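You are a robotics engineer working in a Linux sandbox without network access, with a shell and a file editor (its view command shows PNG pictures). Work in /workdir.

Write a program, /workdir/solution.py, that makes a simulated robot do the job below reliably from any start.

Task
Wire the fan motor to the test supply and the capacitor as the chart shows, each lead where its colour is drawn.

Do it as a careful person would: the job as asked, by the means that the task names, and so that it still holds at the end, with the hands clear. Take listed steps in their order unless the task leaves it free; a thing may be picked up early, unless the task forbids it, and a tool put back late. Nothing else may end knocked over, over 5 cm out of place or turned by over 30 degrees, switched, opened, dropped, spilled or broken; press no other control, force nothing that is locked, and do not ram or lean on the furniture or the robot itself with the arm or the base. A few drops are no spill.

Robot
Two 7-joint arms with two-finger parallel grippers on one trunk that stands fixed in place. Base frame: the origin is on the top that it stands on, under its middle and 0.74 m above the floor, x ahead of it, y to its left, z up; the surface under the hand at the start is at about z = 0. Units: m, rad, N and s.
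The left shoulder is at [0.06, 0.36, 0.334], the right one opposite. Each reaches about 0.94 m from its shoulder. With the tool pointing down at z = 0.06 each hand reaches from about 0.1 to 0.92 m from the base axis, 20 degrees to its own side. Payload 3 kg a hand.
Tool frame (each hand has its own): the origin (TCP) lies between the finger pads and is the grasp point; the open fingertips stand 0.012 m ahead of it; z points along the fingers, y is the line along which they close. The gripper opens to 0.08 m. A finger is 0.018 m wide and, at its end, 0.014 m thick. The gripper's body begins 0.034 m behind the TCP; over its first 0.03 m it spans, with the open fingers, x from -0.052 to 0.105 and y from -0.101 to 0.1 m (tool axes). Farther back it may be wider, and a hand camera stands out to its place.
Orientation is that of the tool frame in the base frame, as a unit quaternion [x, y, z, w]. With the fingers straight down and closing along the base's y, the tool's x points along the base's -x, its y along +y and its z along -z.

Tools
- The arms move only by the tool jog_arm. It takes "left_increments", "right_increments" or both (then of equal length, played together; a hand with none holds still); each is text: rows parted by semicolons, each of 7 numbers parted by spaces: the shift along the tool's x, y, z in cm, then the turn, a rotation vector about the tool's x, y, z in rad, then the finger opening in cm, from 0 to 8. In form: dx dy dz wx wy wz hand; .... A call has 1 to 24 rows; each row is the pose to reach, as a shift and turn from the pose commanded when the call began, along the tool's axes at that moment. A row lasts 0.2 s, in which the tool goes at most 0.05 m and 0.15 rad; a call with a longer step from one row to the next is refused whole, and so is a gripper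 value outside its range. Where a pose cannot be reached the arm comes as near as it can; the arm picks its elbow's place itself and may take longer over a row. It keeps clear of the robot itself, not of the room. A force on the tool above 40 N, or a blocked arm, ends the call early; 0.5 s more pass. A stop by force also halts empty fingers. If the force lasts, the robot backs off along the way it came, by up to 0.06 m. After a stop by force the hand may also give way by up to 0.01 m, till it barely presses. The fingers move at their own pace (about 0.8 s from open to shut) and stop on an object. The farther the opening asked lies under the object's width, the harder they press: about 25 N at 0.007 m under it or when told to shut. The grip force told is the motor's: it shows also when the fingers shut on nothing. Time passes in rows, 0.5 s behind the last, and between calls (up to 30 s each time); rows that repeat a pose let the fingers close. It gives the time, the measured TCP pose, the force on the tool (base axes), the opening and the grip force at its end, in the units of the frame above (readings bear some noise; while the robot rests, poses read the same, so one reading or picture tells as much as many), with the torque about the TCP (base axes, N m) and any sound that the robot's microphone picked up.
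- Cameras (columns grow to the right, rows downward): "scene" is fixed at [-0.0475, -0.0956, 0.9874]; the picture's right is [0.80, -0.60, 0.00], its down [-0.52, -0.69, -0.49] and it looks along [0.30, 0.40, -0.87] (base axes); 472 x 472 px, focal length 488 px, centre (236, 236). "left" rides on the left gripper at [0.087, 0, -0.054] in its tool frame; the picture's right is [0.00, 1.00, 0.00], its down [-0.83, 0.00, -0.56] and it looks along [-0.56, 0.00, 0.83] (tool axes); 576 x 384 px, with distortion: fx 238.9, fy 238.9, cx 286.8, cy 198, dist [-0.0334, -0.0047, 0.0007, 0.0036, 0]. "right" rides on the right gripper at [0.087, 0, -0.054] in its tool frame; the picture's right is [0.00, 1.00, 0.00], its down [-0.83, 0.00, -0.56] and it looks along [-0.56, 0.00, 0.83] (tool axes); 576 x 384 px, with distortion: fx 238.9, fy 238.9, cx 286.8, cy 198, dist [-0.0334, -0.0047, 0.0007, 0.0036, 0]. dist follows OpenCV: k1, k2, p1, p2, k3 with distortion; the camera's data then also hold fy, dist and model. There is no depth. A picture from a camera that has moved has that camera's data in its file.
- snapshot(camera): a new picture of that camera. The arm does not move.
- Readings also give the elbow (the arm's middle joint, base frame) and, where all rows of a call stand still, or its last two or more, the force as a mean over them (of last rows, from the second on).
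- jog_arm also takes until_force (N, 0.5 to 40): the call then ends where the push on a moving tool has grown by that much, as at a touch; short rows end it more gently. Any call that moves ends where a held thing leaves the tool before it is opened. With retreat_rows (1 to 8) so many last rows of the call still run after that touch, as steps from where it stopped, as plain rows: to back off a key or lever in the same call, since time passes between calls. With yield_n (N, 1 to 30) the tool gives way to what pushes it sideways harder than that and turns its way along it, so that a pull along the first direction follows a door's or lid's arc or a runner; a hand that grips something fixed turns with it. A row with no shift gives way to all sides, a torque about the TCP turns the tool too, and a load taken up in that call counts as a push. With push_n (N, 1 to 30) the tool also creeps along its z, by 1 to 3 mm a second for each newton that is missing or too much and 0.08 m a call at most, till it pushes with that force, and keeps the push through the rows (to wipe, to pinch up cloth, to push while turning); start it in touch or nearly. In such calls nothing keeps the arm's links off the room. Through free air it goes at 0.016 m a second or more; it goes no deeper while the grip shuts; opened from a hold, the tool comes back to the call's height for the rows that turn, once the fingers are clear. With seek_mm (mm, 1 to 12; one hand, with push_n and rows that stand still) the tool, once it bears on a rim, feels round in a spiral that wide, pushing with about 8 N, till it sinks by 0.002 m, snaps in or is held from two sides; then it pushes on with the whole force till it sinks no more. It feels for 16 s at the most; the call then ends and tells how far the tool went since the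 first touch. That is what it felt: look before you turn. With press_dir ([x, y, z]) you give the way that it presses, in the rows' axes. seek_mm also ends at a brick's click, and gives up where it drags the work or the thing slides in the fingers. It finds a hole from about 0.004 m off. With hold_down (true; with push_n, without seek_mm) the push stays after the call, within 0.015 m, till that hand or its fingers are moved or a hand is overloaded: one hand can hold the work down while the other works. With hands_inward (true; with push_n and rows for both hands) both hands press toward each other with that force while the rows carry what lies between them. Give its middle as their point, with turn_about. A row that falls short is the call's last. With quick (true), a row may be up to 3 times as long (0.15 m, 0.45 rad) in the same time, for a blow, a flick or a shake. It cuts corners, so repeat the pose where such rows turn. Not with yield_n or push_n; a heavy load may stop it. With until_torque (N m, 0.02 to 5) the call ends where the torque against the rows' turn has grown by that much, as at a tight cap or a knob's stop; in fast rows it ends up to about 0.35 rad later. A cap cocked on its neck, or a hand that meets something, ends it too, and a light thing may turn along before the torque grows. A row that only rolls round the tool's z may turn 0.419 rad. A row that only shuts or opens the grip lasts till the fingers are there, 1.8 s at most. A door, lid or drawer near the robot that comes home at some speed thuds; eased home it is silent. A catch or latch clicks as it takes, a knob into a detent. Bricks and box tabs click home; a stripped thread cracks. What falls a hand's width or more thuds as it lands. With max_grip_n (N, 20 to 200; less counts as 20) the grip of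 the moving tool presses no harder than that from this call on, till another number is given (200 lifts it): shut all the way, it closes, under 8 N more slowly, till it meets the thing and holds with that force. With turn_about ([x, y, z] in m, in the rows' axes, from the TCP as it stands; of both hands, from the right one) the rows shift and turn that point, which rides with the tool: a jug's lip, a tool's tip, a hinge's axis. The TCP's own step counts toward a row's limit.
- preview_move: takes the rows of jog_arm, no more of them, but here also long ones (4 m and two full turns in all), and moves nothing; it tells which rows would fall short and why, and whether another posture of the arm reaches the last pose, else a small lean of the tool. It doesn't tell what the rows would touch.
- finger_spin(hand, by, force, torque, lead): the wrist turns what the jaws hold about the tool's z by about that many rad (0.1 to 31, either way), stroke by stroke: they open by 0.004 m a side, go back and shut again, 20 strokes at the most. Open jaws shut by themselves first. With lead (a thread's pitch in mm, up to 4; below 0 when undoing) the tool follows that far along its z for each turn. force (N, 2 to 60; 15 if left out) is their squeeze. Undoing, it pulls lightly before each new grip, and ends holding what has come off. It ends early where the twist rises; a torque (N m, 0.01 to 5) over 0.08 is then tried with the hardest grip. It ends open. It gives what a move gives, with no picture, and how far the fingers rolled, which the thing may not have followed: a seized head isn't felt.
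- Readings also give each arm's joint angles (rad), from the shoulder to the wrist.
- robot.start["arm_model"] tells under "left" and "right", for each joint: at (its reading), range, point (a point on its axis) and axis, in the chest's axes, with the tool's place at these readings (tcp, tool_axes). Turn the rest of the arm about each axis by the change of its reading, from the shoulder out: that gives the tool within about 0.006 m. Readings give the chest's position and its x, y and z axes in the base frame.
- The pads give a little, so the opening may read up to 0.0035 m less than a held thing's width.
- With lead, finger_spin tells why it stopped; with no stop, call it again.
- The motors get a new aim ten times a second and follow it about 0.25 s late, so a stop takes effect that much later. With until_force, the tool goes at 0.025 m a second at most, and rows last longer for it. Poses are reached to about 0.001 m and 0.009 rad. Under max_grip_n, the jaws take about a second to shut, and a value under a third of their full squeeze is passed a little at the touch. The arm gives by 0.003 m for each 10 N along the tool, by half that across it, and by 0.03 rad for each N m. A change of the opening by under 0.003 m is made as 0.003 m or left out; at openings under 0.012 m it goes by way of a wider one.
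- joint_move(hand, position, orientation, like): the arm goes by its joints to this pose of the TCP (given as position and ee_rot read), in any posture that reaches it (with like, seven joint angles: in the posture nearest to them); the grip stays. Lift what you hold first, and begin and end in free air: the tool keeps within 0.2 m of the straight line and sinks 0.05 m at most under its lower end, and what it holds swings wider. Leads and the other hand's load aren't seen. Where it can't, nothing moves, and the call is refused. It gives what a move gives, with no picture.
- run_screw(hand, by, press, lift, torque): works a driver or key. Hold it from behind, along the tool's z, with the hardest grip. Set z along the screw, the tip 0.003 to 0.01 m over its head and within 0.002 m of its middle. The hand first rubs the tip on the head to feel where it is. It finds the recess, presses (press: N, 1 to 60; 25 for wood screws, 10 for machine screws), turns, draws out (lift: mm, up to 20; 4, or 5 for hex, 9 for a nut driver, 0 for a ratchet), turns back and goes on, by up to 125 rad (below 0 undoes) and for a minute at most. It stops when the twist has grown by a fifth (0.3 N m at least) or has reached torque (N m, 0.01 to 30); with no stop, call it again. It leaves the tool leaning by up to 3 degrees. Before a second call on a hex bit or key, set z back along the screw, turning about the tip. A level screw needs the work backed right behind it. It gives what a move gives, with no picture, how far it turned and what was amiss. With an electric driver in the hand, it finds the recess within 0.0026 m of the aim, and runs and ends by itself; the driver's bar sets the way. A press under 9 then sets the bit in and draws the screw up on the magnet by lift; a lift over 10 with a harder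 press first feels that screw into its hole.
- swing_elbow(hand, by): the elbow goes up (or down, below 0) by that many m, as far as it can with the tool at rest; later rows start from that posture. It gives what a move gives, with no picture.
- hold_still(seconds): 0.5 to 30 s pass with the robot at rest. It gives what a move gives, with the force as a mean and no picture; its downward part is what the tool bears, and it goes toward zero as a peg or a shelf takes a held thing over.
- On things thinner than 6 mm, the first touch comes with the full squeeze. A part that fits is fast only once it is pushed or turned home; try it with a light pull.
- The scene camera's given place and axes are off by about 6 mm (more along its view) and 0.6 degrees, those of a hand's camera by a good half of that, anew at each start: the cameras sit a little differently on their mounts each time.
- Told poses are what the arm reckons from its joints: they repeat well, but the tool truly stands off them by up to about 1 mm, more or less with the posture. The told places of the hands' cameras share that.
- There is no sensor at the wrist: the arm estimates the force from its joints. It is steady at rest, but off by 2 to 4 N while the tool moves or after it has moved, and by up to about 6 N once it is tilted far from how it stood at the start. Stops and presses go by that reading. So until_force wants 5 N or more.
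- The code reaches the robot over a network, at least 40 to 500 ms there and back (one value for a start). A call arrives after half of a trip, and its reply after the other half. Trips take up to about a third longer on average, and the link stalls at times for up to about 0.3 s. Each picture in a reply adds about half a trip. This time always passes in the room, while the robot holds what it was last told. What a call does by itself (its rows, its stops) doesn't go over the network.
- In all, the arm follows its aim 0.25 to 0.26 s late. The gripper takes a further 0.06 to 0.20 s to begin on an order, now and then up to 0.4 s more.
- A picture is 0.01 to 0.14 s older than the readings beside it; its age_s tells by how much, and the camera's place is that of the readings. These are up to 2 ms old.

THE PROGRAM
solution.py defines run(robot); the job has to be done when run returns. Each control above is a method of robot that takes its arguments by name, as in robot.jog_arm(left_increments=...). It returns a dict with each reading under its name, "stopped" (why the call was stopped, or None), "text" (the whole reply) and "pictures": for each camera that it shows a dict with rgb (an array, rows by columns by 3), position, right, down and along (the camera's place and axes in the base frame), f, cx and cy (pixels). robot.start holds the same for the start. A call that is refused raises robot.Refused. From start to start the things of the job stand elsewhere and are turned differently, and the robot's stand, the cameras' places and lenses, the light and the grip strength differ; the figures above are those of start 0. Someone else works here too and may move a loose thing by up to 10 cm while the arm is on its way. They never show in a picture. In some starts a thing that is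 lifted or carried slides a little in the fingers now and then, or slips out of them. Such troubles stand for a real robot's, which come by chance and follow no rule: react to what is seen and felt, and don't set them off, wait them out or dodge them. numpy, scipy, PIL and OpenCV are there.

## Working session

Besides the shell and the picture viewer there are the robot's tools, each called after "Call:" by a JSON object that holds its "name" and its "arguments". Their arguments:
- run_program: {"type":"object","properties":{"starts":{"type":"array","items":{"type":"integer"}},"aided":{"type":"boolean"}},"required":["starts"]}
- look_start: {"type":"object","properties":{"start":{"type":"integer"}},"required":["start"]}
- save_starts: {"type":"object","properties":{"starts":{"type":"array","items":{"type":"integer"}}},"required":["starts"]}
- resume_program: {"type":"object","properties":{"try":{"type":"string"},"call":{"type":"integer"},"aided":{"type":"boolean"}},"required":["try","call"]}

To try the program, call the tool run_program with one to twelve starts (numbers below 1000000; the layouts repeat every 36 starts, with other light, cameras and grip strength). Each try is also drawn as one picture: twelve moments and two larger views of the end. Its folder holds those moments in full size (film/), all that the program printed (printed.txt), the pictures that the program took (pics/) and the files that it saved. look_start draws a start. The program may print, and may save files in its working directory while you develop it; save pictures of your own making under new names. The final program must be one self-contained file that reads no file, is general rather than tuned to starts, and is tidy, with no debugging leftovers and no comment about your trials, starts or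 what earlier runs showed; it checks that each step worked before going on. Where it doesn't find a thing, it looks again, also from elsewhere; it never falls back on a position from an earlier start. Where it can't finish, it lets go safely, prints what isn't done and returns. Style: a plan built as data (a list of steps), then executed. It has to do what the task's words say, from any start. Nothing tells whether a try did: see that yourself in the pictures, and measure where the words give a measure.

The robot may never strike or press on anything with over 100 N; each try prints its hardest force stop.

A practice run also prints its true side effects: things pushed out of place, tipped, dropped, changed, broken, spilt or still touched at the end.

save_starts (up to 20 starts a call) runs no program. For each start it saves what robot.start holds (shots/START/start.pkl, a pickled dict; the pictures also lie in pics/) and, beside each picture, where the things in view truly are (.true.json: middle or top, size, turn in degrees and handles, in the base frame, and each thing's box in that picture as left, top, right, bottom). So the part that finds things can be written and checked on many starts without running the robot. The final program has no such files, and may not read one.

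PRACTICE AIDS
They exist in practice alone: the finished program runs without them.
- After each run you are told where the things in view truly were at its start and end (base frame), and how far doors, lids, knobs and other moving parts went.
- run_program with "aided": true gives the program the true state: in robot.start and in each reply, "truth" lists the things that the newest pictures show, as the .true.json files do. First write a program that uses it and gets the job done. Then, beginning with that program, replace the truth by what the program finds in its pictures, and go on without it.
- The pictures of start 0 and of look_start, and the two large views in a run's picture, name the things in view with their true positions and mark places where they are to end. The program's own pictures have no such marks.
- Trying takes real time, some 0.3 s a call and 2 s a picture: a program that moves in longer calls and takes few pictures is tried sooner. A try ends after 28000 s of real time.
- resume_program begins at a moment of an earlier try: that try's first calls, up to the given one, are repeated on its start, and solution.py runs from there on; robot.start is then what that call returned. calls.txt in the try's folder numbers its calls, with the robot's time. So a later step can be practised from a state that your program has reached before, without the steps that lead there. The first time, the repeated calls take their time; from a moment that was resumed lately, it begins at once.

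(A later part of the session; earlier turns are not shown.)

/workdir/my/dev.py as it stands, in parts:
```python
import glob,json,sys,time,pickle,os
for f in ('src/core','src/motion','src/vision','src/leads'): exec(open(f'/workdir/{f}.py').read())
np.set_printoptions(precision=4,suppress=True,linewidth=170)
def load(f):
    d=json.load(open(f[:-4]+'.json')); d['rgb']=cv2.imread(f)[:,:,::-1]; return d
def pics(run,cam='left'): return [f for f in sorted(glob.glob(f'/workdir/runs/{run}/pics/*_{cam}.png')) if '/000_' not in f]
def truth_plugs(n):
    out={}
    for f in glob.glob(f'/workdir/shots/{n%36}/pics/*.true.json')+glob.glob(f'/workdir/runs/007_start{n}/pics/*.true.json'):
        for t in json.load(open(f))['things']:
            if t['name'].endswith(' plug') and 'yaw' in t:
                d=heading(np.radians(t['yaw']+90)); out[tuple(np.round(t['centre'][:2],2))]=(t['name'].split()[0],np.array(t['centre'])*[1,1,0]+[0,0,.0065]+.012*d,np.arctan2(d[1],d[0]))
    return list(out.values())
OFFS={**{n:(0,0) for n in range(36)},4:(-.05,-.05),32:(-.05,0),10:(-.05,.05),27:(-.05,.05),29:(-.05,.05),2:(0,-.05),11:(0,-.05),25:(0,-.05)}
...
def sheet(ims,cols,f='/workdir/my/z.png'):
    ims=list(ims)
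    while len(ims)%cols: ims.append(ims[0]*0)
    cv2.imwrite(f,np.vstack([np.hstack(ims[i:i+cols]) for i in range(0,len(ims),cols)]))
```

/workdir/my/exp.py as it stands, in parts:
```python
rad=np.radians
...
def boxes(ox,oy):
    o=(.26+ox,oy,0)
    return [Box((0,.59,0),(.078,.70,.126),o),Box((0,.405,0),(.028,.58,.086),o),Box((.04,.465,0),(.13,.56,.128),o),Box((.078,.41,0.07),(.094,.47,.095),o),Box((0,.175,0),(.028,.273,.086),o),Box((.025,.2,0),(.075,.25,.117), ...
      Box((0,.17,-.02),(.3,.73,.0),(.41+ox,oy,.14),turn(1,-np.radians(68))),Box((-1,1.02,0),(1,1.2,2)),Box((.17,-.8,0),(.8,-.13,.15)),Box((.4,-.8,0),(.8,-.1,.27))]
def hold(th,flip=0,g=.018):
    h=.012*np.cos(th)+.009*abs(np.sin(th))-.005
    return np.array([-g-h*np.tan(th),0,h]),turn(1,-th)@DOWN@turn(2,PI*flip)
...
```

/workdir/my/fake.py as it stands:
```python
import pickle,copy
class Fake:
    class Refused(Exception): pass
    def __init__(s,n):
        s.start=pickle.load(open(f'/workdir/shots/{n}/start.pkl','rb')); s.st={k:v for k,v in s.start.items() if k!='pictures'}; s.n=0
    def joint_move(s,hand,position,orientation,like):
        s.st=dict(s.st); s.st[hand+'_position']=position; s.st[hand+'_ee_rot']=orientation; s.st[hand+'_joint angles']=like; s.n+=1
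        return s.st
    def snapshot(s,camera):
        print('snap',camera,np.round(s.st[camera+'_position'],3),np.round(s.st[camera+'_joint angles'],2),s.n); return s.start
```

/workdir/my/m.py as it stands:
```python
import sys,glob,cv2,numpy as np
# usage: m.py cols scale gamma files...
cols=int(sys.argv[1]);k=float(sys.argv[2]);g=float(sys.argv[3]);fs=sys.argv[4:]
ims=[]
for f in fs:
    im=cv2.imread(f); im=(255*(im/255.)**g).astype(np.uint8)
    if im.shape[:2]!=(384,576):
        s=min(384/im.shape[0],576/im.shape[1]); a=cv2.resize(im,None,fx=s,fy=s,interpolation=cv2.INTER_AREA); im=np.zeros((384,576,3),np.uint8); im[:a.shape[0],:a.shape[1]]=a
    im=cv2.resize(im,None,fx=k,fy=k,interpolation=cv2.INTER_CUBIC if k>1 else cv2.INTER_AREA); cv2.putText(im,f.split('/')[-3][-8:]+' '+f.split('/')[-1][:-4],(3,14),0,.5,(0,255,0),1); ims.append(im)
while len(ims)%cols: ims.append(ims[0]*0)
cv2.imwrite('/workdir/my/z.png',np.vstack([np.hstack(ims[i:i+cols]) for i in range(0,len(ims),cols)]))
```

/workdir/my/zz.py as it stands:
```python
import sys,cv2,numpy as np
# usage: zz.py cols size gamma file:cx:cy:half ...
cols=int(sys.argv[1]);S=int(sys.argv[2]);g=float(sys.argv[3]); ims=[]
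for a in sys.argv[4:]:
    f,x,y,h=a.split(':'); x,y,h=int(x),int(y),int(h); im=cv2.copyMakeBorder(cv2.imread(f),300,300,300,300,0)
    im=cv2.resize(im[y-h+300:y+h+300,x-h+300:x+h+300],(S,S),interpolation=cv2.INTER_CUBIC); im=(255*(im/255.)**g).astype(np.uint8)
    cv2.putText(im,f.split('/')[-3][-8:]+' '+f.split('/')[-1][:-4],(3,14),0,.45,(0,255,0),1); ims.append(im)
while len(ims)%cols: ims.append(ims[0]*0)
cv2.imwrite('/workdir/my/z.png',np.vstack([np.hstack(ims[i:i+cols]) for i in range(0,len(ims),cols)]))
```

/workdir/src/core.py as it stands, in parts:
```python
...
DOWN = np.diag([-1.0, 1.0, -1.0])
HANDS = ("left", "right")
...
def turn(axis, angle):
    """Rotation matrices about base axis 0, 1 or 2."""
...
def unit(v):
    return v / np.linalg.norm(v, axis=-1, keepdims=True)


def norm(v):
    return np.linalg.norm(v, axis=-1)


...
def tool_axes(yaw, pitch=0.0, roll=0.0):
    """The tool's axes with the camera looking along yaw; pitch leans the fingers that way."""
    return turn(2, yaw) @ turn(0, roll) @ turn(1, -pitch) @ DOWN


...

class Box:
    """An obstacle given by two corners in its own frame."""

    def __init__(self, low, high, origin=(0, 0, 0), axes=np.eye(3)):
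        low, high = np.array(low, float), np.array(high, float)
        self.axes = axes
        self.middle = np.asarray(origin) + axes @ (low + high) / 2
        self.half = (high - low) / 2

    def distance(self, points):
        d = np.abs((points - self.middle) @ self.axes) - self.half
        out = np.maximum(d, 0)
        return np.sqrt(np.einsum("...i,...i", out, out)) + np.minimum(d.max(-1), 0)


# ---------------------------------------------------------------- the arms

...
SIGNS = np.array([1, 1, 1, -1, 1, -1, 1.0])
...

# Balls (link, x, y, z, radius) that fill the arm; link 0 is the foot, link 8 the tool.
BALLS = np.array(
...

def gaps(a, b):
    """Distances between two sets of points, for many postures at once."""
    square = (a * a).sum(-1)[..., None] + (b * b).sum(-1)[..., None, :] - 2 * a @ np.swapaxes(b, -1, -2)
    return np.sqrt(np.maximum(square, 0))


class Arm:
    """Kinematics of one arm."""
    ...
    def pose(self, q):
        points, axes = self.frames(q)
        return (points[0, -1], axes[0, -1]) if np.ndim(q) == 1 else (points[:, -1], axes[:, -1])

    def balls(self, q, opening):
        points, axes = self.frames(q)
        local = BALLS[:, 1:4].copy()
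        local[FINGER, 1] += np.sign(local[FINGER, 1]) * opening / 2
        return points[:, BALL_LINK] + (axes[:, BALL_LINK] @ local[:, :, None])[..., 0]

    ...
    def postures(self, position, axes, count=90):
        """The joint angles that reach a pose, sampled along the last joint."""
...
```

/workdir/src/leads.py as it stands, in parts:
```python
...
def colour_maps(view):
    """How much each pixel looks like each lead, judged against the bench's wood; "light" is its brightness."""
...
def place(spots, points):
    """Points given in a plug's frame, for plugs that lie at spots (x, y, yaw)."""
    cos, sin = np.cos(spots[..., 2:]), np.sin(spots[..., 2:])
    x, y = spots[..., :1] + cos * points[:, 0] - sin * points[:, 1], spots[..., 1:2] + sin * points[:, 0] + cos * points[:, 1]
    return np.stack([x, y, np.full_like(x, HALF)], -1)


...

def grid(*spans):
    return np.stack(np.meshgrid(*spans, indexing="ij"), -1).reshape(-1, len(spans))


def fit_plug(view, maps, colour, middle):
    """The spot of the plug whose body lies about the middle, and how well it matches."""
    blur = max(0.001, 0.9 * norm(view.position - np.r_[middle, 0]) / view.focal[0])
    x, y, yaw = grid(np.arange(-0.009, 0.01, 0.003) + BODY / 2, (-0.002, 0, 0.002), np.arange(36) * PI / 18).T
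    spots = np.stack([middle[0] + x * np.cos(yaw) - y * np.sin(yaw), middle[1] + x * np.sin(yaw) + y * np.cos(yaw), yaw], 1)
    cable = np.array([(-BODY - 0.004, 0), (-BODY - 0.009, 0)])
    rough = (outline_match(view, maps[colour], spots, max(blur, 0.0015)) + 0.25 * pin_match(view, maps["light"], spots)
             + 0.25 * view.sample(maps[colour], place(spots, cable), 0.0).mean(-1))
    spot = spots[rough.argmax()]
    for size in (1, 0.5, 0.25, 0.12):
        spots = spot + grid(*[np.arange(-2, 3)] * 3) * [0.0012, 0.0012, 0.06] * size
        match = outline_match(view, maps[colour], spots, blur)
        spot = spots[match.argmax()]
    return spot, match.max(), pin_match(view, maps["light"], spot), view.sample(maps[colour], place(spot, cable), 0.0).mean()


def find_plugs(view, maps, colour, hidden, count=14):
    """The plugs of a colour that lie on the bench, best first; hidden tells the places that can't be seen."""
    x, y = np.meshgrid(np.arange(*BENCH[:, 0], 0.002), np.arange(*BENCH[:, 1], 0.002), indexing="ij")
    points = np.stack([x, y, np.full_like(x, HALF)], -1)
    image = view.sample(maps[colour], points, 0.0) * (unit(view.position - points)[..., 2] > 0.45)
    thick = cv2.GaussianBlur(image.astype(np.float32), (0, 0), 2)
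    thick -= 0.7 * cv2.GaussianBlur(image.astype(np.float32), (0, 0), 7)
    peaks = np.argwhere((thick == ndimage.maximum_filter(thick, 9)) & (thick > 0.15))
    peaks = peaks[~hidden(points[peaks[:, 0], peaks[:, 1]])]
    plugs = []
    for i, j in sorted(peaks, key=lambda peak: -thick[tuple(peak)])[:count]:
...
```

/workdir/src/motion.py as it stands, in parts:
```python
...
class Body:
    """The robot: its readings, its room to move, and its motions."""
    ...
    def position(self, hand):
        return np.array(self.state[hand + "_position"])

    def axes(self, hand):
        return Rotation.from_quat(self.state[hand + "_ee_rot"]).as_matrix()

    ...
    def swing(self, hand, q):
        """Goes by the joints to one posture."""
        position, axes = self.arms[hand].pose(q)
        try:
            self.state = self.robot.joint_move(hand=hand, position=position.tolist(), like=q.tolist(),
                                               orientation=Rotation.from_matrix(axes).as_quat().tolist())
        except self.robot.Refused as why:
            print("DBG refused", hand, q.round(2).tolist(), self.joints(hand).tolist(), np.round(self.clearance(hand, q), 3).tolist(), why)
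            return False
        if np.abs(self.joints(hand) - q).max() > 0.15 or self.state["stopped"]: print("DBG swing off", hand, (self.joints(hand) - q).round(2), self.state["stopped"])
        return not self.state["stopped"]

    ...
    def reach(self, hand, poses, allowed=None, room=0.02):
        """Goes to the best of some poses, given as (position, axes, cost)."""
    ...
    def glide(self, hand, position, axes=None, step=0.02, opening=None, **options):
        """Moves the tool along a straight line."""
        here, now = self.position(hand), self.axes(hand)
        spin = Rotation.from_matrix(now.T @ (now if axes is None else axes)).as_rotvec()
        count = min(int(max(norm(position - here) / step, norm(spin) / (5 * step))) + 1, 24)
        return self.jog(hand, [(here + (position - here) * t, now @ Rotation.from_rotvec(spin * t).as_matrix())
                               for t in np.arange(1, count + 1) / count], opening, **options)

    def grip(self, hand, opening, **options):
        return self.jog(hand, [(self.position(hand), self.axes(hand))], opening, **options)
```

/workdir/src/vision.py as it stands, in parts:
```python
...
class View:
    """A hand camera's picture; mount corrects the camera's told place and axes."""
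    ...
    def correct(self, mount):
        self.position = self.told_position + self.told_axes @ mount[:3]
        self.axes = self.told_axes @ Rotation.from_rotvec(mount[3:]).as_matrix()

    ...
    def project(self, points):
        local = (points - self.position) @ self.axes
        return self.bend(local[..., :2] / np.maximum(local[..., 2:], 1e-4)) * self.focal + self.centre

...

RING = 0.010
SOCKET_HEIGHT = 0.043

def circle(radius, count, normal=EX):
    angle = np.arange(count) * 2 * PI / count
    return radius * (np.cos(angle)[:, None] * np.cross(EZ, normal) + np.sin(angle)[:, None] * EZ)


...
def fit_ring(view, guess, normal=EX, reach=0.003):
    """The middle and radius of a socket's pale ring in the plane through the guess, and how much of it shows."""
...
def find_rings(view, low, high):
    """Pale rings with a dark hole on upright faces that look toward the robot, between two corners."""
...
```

```bash
cd /workdir; cat >> my/dev.py <<'EOF'
def crop(v,spot,txt='',half=.04,S=250,img=None):
    c=v.project(place(spot,np.array([(-.01,0)])))[0]; h=max(int(half*v.focal[0]/abs((place(spot,np.zeros((1,2)))[0]-v.position)@v.axes[:,2])),12); k=S/(2*h); x0,y0=int(c[0])-h,int(c[1])-h
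    src=(255*(v.rgb/255)**.8).astype(np.uint8)[:,:,::-1] if img is None else cv2.cvtColor((np.clip(img,0,1)*255).astype(np.uint8),cv2.COLOR_GRAY2BGR)
    im=cv2.resize(cv2.copyMakeBorder(src,400,400,400,400,0)[y0+400:y0+400+2*h,x0+400:x0+400+2*h],(S,S),interpolation=cv2.INTER_CUBIC)
    P=(v.project(place(spot,np.array([(.018,0),(0,.0065),(-.028,.0065),(-.028,-.0065),(0,-.0065)])))+.5-[x0,y0])*k-.5
    for p in P: cv2.circle(im,tuple(int(round(a)) for a in p),1,(0,255,0),-1)
    cv2.putText(im,txt,(3,12),0,.4,(0,255,255),1); return im
EOF
cat > my/t.py <<'EOF'
exec(open('/workdir/my/dev.py').read()); exec(open('/workdir/my/exp.py').read())
ims=[]
for n,i,c in ((8,-1,'yellow'),(6,0,'black'),(0,0,'black'),(10,0,'black'),(6,-1,'blue'),(3,0,'black')):
    B=boxes(*OFFS[n])[:7]; v=View(load(pics(f'007_start{n}')[i])); M=colour_maps(v)
    def hidden(P):
            L=P[:,None]+(v.position-P)[:,None]*np.linspace(0,.9,40)[:,None]
            return np.min([b.distance(L).min(1) for b in B],0)<0
    R=find_plugs(v,M,c,hidden)
    for spot,m,pin,cab in R[:3]: ims+= [crop(v,spot,'%d %.2f %.2f %.2f'%(n,m,pin,cab),S=220),crop(v,spot,img=M[c],S=220)]
sheet(ims,6)
EOF
OMP_NUM_THREADS=1 python my/t.py
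```

```text
(no output)
```

View /workdir/my/z.png

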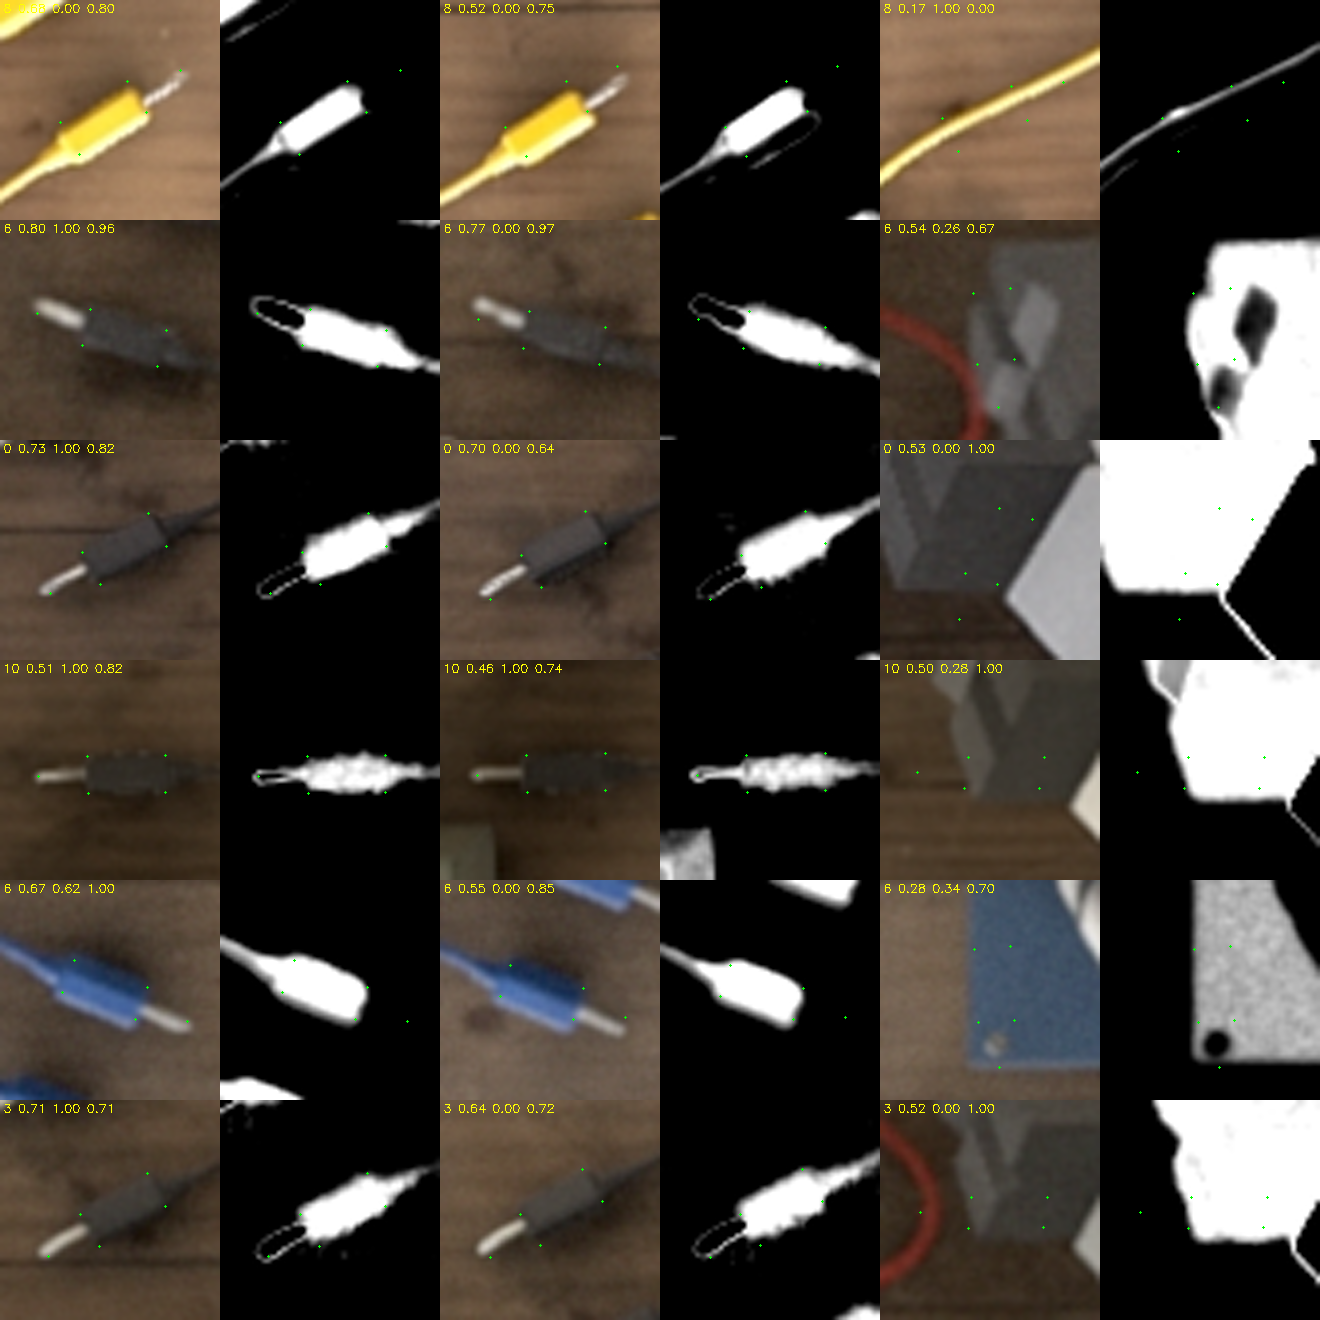

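```bash
cd /workdir; cat > my/exp2.py <<'EOF'
def run(robot):
    b=Body(robot); b.obstacles=boxes(0,0); h='left'; A=b.arms[h]
    b.reach('right',[(np.array([.4,-.2,.42]),DOWN,0)])
    b.grip(h,.013)
    for flip,th,ph in ((0,0,0),(0,25,0),(0,38,0),(0,50,0),(0,65,0),(1,50,0),(1,62,0),(1,72,0),(0,0,35),(0,0,50),(0,0,-35),(0,0,-50),(1,20,40),(1,20,-40)):
        try:
            poses=[]
            for yaw in np.arange(8)*PI/4:
                R=turn(2,yaw)@turn(0,rad(ph))@turn(1,-rad(th))@DOWN@turn(2,PI*flip)
                loc=BALLS[BALL_LINK==8]; low=((loc[:,1:4]@R.T)[:,2]-loc[:,4]); i=low.argmin(); c=loc[i,1:4]@R.T
                for spot in ((.1,.82,0),(.2,.84,0)): poses.append((np.array(spot)-c*[1,1,0]+[0,0,.02-low[i]],R,0))
            b.reach(h,poses,room=.012); R=b.axes(h); p=b.position(h)
            b.glide(h,p-[0,0,.035],step=.002,until_force=6); z=b.position(h)[2]; f=b.state['left_ft_force']; st=b.state['stopped']
            b.state=robot.hold_still(seconds=.5); R=b.axes(h)
            print(flip,th,ph,'model %.1f'%((p[2]-.02)*1000),'z %.1f %.1f'%(z*1000,b.position(h)[2]*1000),'F',f[2],b.state['left_ft_force'][2],'up',R[2].round(3),'at',(b.position(h)).round(2)[:2],st[:20] if st else None)
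            b.glide(h,p+[0,0,.05])
        except Trouble as e: print(flip,th,ph,e)
EOF
sed -i 's/        if np.abs(self.joints(hand) - q).max() > 0.15 or/        if np.abs(self.joints(hand) - q).max() > 0.35 or/' src/motion.py; python - <<'EOF'
import json
for t in json.load(open('/workdir/runs/013_start5/pics/000_scene.json')).items(): print(t)
EOF
```

```text
('position', [-0.0726, 0.6131, 1.1128])
('right', [-0.574, -0.8188, 0.0])
('down', [-0.774, 0.5426, -0.3263])
('along', [0.2672, -0.1873, -0.9453])
('f', 361.1)
('cx', 236.0)
('cy', 236.0)
('age_s', 0.1)
```

Call:
{"name": "run_program", "arguments": {"starts": [3]}}

```text
start 3: the program ran to its end; ended at 146 s after 65 calls; force stops 1, the hardest at 40 N; side effects: none; picture: runs/014_start3/film.png
truly, at the start (base frame, m): black patch lead middle [0.034, 0.794, 0.003]; black plug middle [0.057, 0.682, 0.007], turned -156.0 degrees; black plug middle [0.104, 0.704, 0.007], turned -156.0 degrees; red patch lead middle [0.466, 0.865, 0.003]; red plug middle [0.382, 0.788, 0.007], turned 146.0 degrees; red plug middle [0.425, 0.758, 0.007], turned 146.0 degrees; yellow patch lead middle [0.128, 0.006, 0.003]; blue patch lead middle [0.336, 0.007, 0.003]; blue plug middle [0.287, 0.11, 0.007], turned 12.0 degrees; blue plug middle [0.338, 0.121, 0.007], turned 12.0 degrees
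truly, at the end (base frame, m): black patch lead middle [0.034, 0.794, 0.003]; black plug middle [0.057, 0.682, 0.007], turned -156.0 degrees; black plug middle [0.104, 0.704, 0.007], turned -156.0 degrees; red patch lead middle [0.466, 0.865, 0.003]; red plug middle [0.382, 0.788, 0.007], turned 146.0 degrees; red plug middle [0.425, 0.758, 0.007], turned 146.0 degrees; yellow patch lead middle [0.128, 0.006, 0.003]; yellow plug middle [0.217, 0.078, 0.007], turned -38.0 degrees; blue patch lead middle [0.336, 0.007, 0.003]; blue plug middle [0.287, 0.11, 0.007], turned 12.0 degrees; blue plug middle [0.338, 0.121, 0.007], turned 12.0 degrees; slot wedge middle [0.246, -0.185, 0.039], turned -90.0 degrees; slot wedge middle [0.246, -0.221, 0.039], turned -90.0 degrees; slot wedge middle [0.246, -0.257, 0.039], turned -90.0 degrees; slot wedge middle [0.246, -0.293, 0.039], turned -90.0 degrees; slot wedge middle [0.246, -0.329, 0.039], turned -90.0 degrees
0 0 0 model 12.1 z 12.9 12.9 F 1.3 0.7 up [ 0.002  0.002 -1.   ] at [0.1  0.83] stopped in row 12 (l
0 25 0 model 11.4 z 15.5 15.5 F 3.0 2.4 up [-0.423 -0.    -0.906] at [0.2  0.85] stopped in row 11 (l
0 38 0 model 28.9 z 20.7 20.7 F 2.3 2.5 up [-0.616 -0.003 -0.788] at [0.27 0.77] stopped in row 17 (l
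0 50 0 model 50.3 z 42.1 42.1 F 0.9 0.8 up [-0.765 -0.001 -0.644] at [0.17 0.75] stopped in row 16 (l
0 65 0 model 74.9 z 69.6 69.7 F 2.8 3.1 up [-0.904 -0.002 -0.428] at [0.16 0.76] stopped in row 15 (l
1 50 0 model 12.8 z 15.3 15.3 F 1.7 1.1 up [ 0.765 -0.001 -0.644] at [0.08 0.76] stopped in row 11 (l
1 62 0 model 25.8 z 25.3 25.3 F 0.6 0.5 up [ 0.882 -0.001 -0.471] at [0.05 0.79] stopped in row 13 (l
1 72 0 model 35.7 z 36.3 36.3 F -0.4 -0.3 up [ 0.951  0.001 -0.309] at [0.05 0.79] stopped in row 12 (l
0 0 35 model 25.2 z 24.7 24.8 F 1.3 1.4 up [ 0.003  0.569 -0.822] at [0.13 0.77] stopped in row 13 (l
0 0 50 model 50.8 z 50.2 50.2 F -0.9 -1.2 up [ 0.002  0.766 -0.642] at [0.03 0.76] stopped in row 13 (l
0 0 -35 model 24.6 z 25.3 25.4 F 2.1 2.1 up [-0.    -0.571 -0.821] at [0.2  0.74] stopped in row 13 (l
0 0 -50 model 50.3 z 49.4 49.4 F 1.3 1.1 up [-0.002 -0.764 -0.645] at [0.1  0.73] stopped in row 13 (l
1 20 40 model 36.3 z 38.6 38.6 F -0.5 -0.6 up [ 0.264 -0.642 -0.72 ] at [0.18 0.74] stopped in row 11 (l
1 20 -40 model 35.9 z 38.7 38.7 F 0.3 0.1 up [ 0.259  0.644 -0.72 ] at [0.1  0.82] stopped in row 11 (l
```

```bash
cd /workdir
python - <<'EOF'
s=open('/workdir/src/core.py').read()
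a=s.index('class Box:'); b=s.index('# ---------------------------------------------------------------- the arms')
s=s[:a]+'''def grid(*spans):
    return np.stack(np.meshgrid(*spans, indexing="ij"), -1).reshape(-1, len(spans))


def between(first, second, share):
    """The pose that lies a share of the way from one (position, axes) to another."""
    spin = Rotation.from_matrix(first[1].T @ second[1]).as_rotvec()
    return first[0] + (second[0] - first[0]) * share, first[1] @ Rotation.from_rotvec(spin * share).as_matrix()


class Box:
    """An obstacle given by two corners in its own frame; with round_about, the cylinder about that axis within them."""

    def __init__(self, low, high, origin=(0, 0, 0), axes=np.eye(3), round_about=None):
        low, high = np.array(low, float), np.array(high, float)
        self.axes, self.round_about = axes, round_about
        self.middle = np.asarray(origin) + axes @ (low + high) / 2
        self.half = (high - low) / 2

    def distance(self, points):
        local = np.abs((points - self.middle) @ self.axes)
        d = local - self.half
        if self.round_about is not None:
            k = self.round_about
            d = np.stack([d[..., k], np.hypot(local[..., k - 1], local[..., k - 2]) - self.half[k - 1]], -1)
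        out = np.maximum(d, 0)
        return np.sqrt(np.einsum("...i,...i", out, out)) + np.minimum(d.max(-1), 0)


'''+s[b:]
a=s.index('# Balls (link'); b=s.index('def gaps(')
s=s[:a]+'''# Balls (link, x, y, z, radius) that fill the arm; link 0 is the foot, link 8 the tool, its fingers last.
BALLS = np.array(
    [(0, 0, 0, z, 0.083) for z in (-0.304, -0.269, -0.234, -0.209)]
    + [(0, -0.09, 0.035, -0.3, 0.065), (0, -0.09, -0.035, -0.3, 0.065), (0, -0.06, 0, -0.264, 0.065),
       (1, 0, 0, -0.17, 0.06), (1, 0, 0, -0.12, 0.06), (1, 0, -0.04, -0.06, 0.055),
       (1, 0, -0.03, 0, 0.06), (1, 0, -0.075, 0, 0.056),
       (2, 0, 0, 0.03, 0.06), (2, 0, 0, 0.075, 0.056), (2, 0, -0.06, 0.04, 0.055),
       (2, 0, -0.12, 0, 0.06), (2, 0, -0.17, 0, 0.06),
       (3, 0, 0, -0.1, 0.06), (3, 0, 0, -0.06, 0.055), (3, 0.04, 0.03, -0.03, 0.05),
       (3, 0.08, 0.06, 0, 0.055), (3, 0.08, 0.02, 0, 0.055),
       (4, 0, 0, 0.02, 0.055), (4, 0, 0, 0.06, 0.055), (4, -0.04, 0.04, 0.03, 0.05),
       (4, -0.08, 0.06, 0, 0.055), (4, -0.08, 0.095, 0, 0.06),
       (5, 0, 0, -0.22, 0.06), (5, 0, 0.05, -0.18, 0.045), (5, 0, 0.08, -0.14, 0.033),
       (5, 0, 0.085, -0.11, 0.033), (5, 0, 0.09, -0.08, 0.033), (5, 0, 0.095, -0.05, 0.033),
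       (5, 0, 0.03, 0, 0.05), (5, 0, 0.082, 0, 0.05),
       (6, 0, 0, 0, 0.048), (6, 0.04, 0, 0, 0.045), (6, 0.088, 0.048, 0, 0.045),
       (6, 0.088, 0.02, 0, 0.047), (6, 0.088, -0.015, 0, 0.047),
       (7, 0, 0, 0.07, 0.047), (7, 0.035, 0.035, 0.08, 0.028), (7, 0.05, 0.05, 0.083, 0.022)]
    + [(8, 0, y, -0.056, 0.021) for y in (-0.078, -0.05, 0.05, 0.078)]
    + [(8, x, y, -0.04, 0.005) for x in (-0.014, 0.014) for y in (-0.05, -0.025, 0, 0.025, 0.05)]
    + [(8, x, y, -0.04, 0.005) for x in (-0.006, 0.006) for y in (-0.092, 0.092)]
    + [(8, 0, y, -0.082, 0.026) for y in (-0.075, -0.04, 0.04, 0.075)]
    + [(8, 0, 0, -0.078, 0.031), (8, 0.055, 0, -0.076, 0.01), (8, 0.092, 0, -0.062, 0.013)]
    + [(8, x, y, z, 0.004) for x, z in ((0.095, -0.053), (0.083, -0.061)) for y in (-0.009, 0.009)]
    + [(8, x, y, z, 0.003) for x, z in ((-0.033, -0.047), (-0.049, -0.047), (-0.049, -0.072)) for y in (-0.015, 0.015)]
    + [(8, 0, s * y, z, r) for y, z, r in ((0.007, 0.003, 0.009), (0.012, -0.012, 0.01), (0.014, -0.026, 0.011))
       for s in (-1, 1)])
BALL_LINK = BALLS[:, 0].astype(int)
RADII = BALLS[:, 4]
FINGER = np.arange(len(BALLS)) >= len(BALLS) - 6
TOOL = BALL_LINK == 8
INNER, OUTER = (BALL_LINK <= 5) & ~((BALL_LINK == 5) & (BALLS[:, 3] > -0.06)), BALL_LINK >= 5
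# For the balls of one arm that can meet, the distance at which they touch.
TOUCH = np.array([[ra + rb if a <= 2 or b - a >= 3 else -1 for b, rb in zip(BALL_LINK[OUTER], RADII[OUTER])]
                  for a, ra in zip(BALL_LINK[INNER], RADII[INNER])])


def ball_places(opening):
    local = BALLS[:, 1:4].copy()
    local[FINGER, 1] += np.sign(local[FINGER, 1]) * opening / 2
    return local


'''+s[b:]
s=s.replace('''        points, axes = self.frames(q)
        local = BALLS[:, 1:4].copy()
        local[FINGER, 1] += np.sign(local[FINGER, 1]) * opening / 2
        return points[:, BALL_LINK] + (axes[:, BALL_LINK] @ local[:, :, None])[..., 0]
''','''        points, axes = self.frames(q)
        return points[:, BALL_LINK] + (axes[:, BALL_LINK] @ ball_places(opening)[:, :, None])[..., 0]
''')
s+='''
    def follow(self, q, position, axes):
        """Moves postures by the shortest way to a pose near by; tells which of them get there."""
        for step in range(5):
            points, frames = self.frames(q)
            miss = np.c_[position - points[:, -1],
                         0.2 * Rotation.from_matrix(axes @ np.swapaxes(frames[:, -1], 1, 2)).as_rotvec()]
            hinges = frames[:, 1:8, :, 2] * SIGNS[:, None] * self.mirror[1]
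            jacobian = np.concatenate([np.cross(hinges, points[:, -1:] - points[:, 1:8]), 0.2 * hinges], -1)
            if step < 4:
                square = np.swapaxes(jacobian, 1, 2) @ jacobian + 1e-5 * np.eye(6)
                q = q + np.clip((jacobian @ np.linalg.solve(square, miss[..., None]))[..., 0], -0.2, 0.2)
        return q, norm(miss) < 0.001
'''
open('/workdir/src/core.py','w').write(s)
s=open('/workdir/src/leads.py').read()
a=s.index('def grid('); b=s.index('def fit_plug'); s=s[:a]+s[b:]
open('/workdir/src/leads.py','w').write(s)
EOF
cat > my/t.py <<'EOF'
exec(open('/workdir/my/dev.py').read()); exec(open('/workdir/my/fake.py').read()); exec(open('/workdir/my/exp.py').read())
L=[l for l in pickle.load(open('/workdir/my/oracle.pkl','rb')) if not isinstance(l,str)]
st=Fake(5).start; A=Arm('left',st); print(A.shoulder)
foot=A.balls(np.zeros((1,7)),0)[0][BALL_LINK==0]; fr=RADII[BALL_LINK==0]
best={}
for h,y,flip,th,ph,d,tx in L:
    ok='every row' in tx or 'another posture' in tx
    k=(h,y,flip,th,ph); lo,hi=best.get(k,(None,None))
    if ok: lo=d if lo is None else max(lo,d)
    else: hi=d if hi is None else min(hi,d)
    best[k]=lo,hi
out={}
for k,(lo,hi) in best.items():
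    if lo and hi:
        h,y,flip,th,ph=k
        t,R=hold(rad(th),flip,0); P=turn(0,rad(ph)); p=np.array([.26-(lo+hi)/2,y,.042])+P@t; R=P@R
        w=p+ball_places(.013)[TOOL]@R.T; g=(gaps(w,foot)-fr).min(1)-RADII[TOOL]; i=g.argmin(); x=BALLS[TOOL][i,1]
        out.setdefault(('cam' if x>.07 else 'block' if x<-.03 else 'body','+' if y>.36 else '-'),[]).append(g[i]*1000)
for k,v in out.items(): print(k,len(v),np.percentile(v,[0,10,25,50,75,90]).round(1))
for h in HANDS:
  A=Arm(h,st); q=A.postures(np.array([.3,.1,.1]),DOWN); q2,ok=A.follow(q,np.array([.3,.12,.11]),tool_axes(.1,.05)); print(len(q),ok.sum(),np.abs(q2-q).max(1).round(2)[::5])
EOF
OMP_NUM_THREADS=1 python my/t.py
```

```text
[0.06   0.3598 0.334 ]
('cam', '+') 18 [ 8.4 10.  10.9 14.1 18.4 22.9]
('body', '+') 58 [11.7 15.4 17.6 19.4 21.1 26.5]
('block', '+') 62 [14.9 16.8 19.  19.5 24.7 36.5]
('cam', '-') 20 [20.6 20.9 21.5 23.1 27.5 30.5]
('body', '-') 106 [12.7 18.6 20.8 23.9 25.9 27.5]
('block', '-') 33 [19.  19.9 21.2 22.7 31.5 38.7]
79 79 [0.08 0.19 0.25 0.39 0.33 0.15 0.14 0.24 0.21 0.38 0.3  0.12 0.14 0.09 0.13 0.11]
45 45 [0.05 0.05 0.07 0.08 0.05 0.06 0.04 0.07 0.07]
```

```bash
cd /workdir; python my/m.py 3 0.85 0.8 $(ls runs/007_start2/pics/*_left.png | sed -n 3,7p) runs/007_start2/pics/000_left.png
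```

```text
(no output)
```

View /workdir/my/z.png

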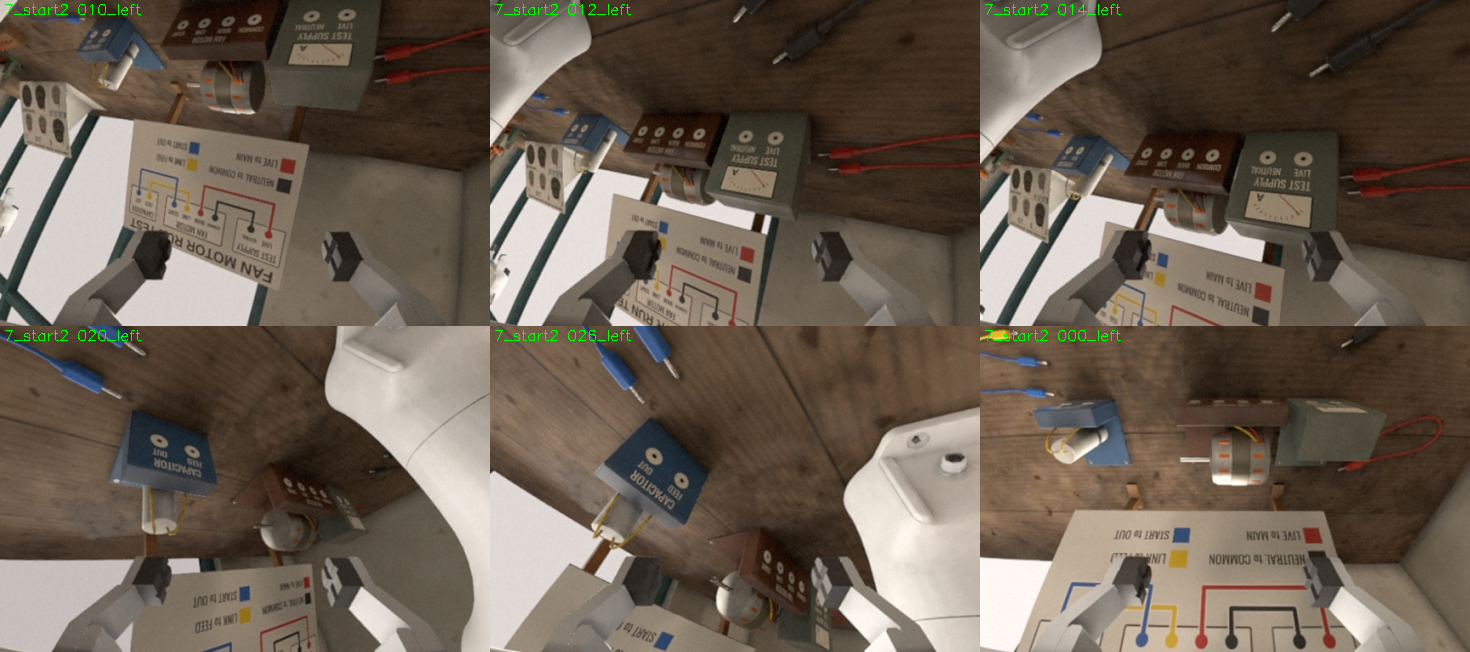

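```bash
cd /workdir; cat > src/panels.py <<'EOF'


# ---------------------------------------------------------------- the three panels

# The sockets from left to right, as the chart draws them too: name, panel and offset from the panel's middle.
SOCKETS = (("LIVE", 0, 0.02), ("NEUTRAL", 0, -0.02),
           ("COMMON", 1, 0.06), ("MAIN", 1, 0.02), ("LINK", 1, -0.02), ("START", 1, -0.06),
           ("FEED", 2, 0.02), ("OUT", 2, -0.02))
NAMES, PANEL, ALONG = (np.array(column) for column in zip(*SOCKETS))
PANEL_GAPS = np.array([0.155, 0.0, -0.265])


def socket_places(panels):
    """The mouths of the sockets, from the (x, y) of the panels' faces."""
    return np.c_[panels[PANEL, 0], panels[PANEL, 1] + ALONG, np.full(len(PANEL), SOCKET_HEIGHT)]


def match_panels(rings):
    """Rough places of the panels that explain most rings, and how many sockets were seen."""
    pattern = socket_places(np.c_[np.zeros(3), PANEL_GAPS])[:, :2]
    shifts = (rings[:, None, :2] - pattern).reshape(-1, 2)
    near = norm(shifts[:, None, None] + pattern[:, None] - rings[:, :2]) < 0.015
    best = (near.any(2).sum(1) + 0.01 * near.sum((1, 2))).argmax()
    sockets, seen = np.nonzero(near[best])
    return (rings[seen, :2] - pattern[sockets]).mean(0) + np.c_[np.zeros(3), PANEL_GAPS], len(set(sockets))


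def sight_sockets(view, panels):
    """The sockets whose rings show clearly near their expected places, as (number, pixel)."""
    sightings = []
    for number, mouth in enumerate(socket_places(panels)):
        if unit(mouth - view.position)[0] > 0.3 and norm(mouth - view.position) < 0.45:
            ring = fit_ring(view, mouth, reach=0.004)
            ring = ring and fit_ring(view, ring[0])
            if ring and ring[2] > 0.75 and abs(ring[1] / RING - 1) < 0.15:
                sightings.append((number, view.project(ring[0])))
    return sightings


def adjust(sightings, panels):
    """The panels' places and the cameras' mounts that best explain sightings (hand, view, number, pixel)."""
    def misses(values):
        mounts, places = dict(zip(HANDS, values[:12].reshape(2, 6))), values[12:].reshape(3, 2)
        mouths, out = socket_places(places), []
        for hand, view, number, pixel in sightings:
            view.correct(mounts[hand])
            out.append((view.project(mouths[number]) - pixel) / (0.2 + 0.1 / norm(mouths[number] - view.position)))
        return np.concatenate(out + [values[:12] / np.tile([0.0035] * 3 + [0.006] * 3, 2),
                                     (places - panels).ravel() / 0.03])

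    values = least_squares(misses, np.r_[np.zeros(12), panels.ravel()], loss="soft_l1", x_scale=0.003).x
    global LAST; LAST = misses(values)
    return values[12:].reshape(3, 2), dict(zip(HANDS, values[:12].reshape(2, 6)))
EOF
sed -i 's/^RING = 0.010/RING = 0.0097/; s/^SOCKET_HEIGHT = 0.043/SOCKET_HEIGHT = 0.042/' src/vision.py
sed -i "s#'src/leads')#'src/leads','src/panels')#" my/dev.py
cat > my/t.py <<'EOF'
exec(open('/workdir/my/dev.py').read()); exec(open('/workdir/my/exp.py').read())
for n in range(12):
    T=truth_plugs(n); B=boxes(*OFFS[n])[:7]; t0=time.time()
    V=[View(load(f)) for f in pics(f'007_start{n}')]; U=V[1:6]
    R=[(v,r) for v in U for r in find_rings(v,(.15,.1),(.36,.8))]
    panels,cnt=match_panels(np.array([r[0] for v,r in R])); M=socket_places(panels)
    S=[('left',v,norm(M-r[0]).argmin(),v.project(r[0])) for v,r in R if norm(M-r[0]).min()<.015]
    panels,mounts=adjust(S,panels)
    for v in V: v.correct(mounts['left'])
    S=[('left',v,*s) for v in U for s in sight_sockets(v,panels)]
    panels,mounts=adjust(S,panels)
    for v in V: v.correct(mounts['left'])
    true=np.c_[np.full(3,.26),PANEL_GAPS+.49]+OFFS[n]; E=[]
    for v,cols in [(V[0],('red','black')),(V[-1],('yellow','blue'))]:
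        Mp=colour_maps(v)
        for c in cols:
            for spot,m,pin,cab in find_plugs(v,Mp,c,lambda P:np.zeros(len(P),bool))[:2]:
                E+=[p[:2]-spot[:2] for cc,p,y in T if cc==c and norm(p[:2]-spot[:2])<.01]
    print(n,cnt,len(R),len(S),((panels-true)*1000).round(1).ravel(),'rms %.2f'%LAST[:-18].std(),(mounts['left']*1000).round(1),'plug',(np.mean(E,0)*1000).round(1),(np.std(E,0)*1000).round(1),'%.1fs'%(time.time()-t0))
EOF
OMP_NUM_THREADS=1 python my/t.py
```

```text
0 8 28 22 [ 0.  -0.1  0.1 -0.2 -0.4 -0.4] rms 0.18 [ 4.2 -2.1  5.7  1.5  5.8 -1.6] plug [0.5 0.9] [1.1 0.9] 2.4s
1 8 29 22 [ 1.9  1.5  2.   1.4 -1.8  2.6] rms 0.23 [-0.8  1.6 -4.8  4.   1.5  4.8] plug [-2.3 -0.6] [1.5 1.5] 2.2s
2 8 25 20 [ 1.9 -2.6  1.8 -3.   2.3 -1.1] rms 0.33 [-4.2 -0.7 -1.  10.  -1.1 -2.2] plug [0.  1.2] [1.4 2.2] 2.0s
3 8 23 20 [ 1.2 -2.5  0.9 -2.6  1.7 -3. ] rms 0.25 [ 1.8 -4.1  0.5  1.6  5.2  3.2] plug [-1.3  1.3] [0.5 1.6] 2.3s
4 8 18 14 [ 2.3  0.9  2.5  1.1 -0.1  2.6] rms 0.19 [-0.1  0.4 -2.6 -0.6  1.1  1.1] plug [ 0.1 -3.2] [1.7 1.7] 2.2s
5 8 27 23 [ 0.6  0.   0.4  0.1 -0.   0.1] rms 0.17 [-2.3 -0.1 -0.1  0.3 -1.3  1.2] plug [-0.3 -0.8] [1.  0.9] 2.3s
6 8 22 19 [ 1.1 -1.   1.1 -0.9  0.   0.5] rms 0.16 [-0.2 -0.6  0.5  1.2  0.9  6. ] plug [-0.4 -0.8] [1.9 0.2] 2.1s
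7 8 26 23 [-0.5  0.1 -0.8  0.6 -2.1  0. ] rms 0.29 [ 1.9 -2.   1.7  1.4 -4.3  6.3] plug [ 3.1 -0.5] [0.5 0.4] 2.2s
8 8 25 21 [-0.9 -1.3 -1.2 -1.  -0.8 -1.1] rms 0.20 [-1.1  1.8 -0.3 -0.2  2.2  7. ] plug [1.9 2. ] [1.3 1.2] 2.2s
9 8 21 18 [-1.9  0.8 -2.8  1.  -1.1 -1.9] rms 0.23 [-0.2 -0.3  1.3 -1.9  1.4 -3.1] plug [ 0.9 -0.1] [0. 0.] 2.1s
10 8 18 14 [ 1.8  1.7  1.6  1.9 -1.7  1.3] rms 0.19 [-0.6  0.8 -1.5  0.2 -0.3  0.5] plug [ 0.1 -2.8] [0.3 1. ] 2.1s
11 8 24 16 [-3.  -2.3 -3.4 -1.9  0.1 -2.1] rms 0.24 [-0.3 -1.7  1.2  0.5 -1.2 -2.2] plug [3.2 2. ] [1.1 1.1] 2.1s
```

```bash
cd /workdir; cat > my/t.py <<'EOF'
exec(open('/workdir/my/dev.py').read())
o=[]
for n in range(36):
    s=pickle.load(open(f'/workdir/shots/{n}/start.pkl','rb'))
    for h in HANDS:
        v=View(s['pictures'][h]); R=Rotation.from_quat(s[h+'_ee_rot']).as_matrix()
        o.append(np.r_[(v.position-s[h+'_position'])@R,v.axes[:,2]@R,v.focal,v.centre,v.lens[:2]])
o=np.array(o); print(o.mean(0)); print(o.std(0))
EOF
python my/t.py; python my/zz.py 4 380 0.7 runs/007_start0/pics/007_left.png:145:310:45 runs/007_start0/pics/007_left.png:405:310:45 runs/007_start1/pics/007_left.png:175:295:45 runs/007_start1/pics/007_left.png:410:295:45 runs/007_start9/pics/010_left.png:160:300:45 runs/007_start9/pics/010_left.png:415:300:45 runs/007_start3/pics/003_right.png:180:300:45 runs/007_start3/pics/003_right.png:420:300:45
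```

```text
[  0.0853  -0.0001  -0.0529  -0.5624   0.0003   0.8269 238.9    238.9    286.3    197.5     -0.0334  -0.0047]
[0.0003 0.0007 0.0003 0.0007 0.0011 0.0005 0.     0.     0.     0.     0.     0.    ]
```

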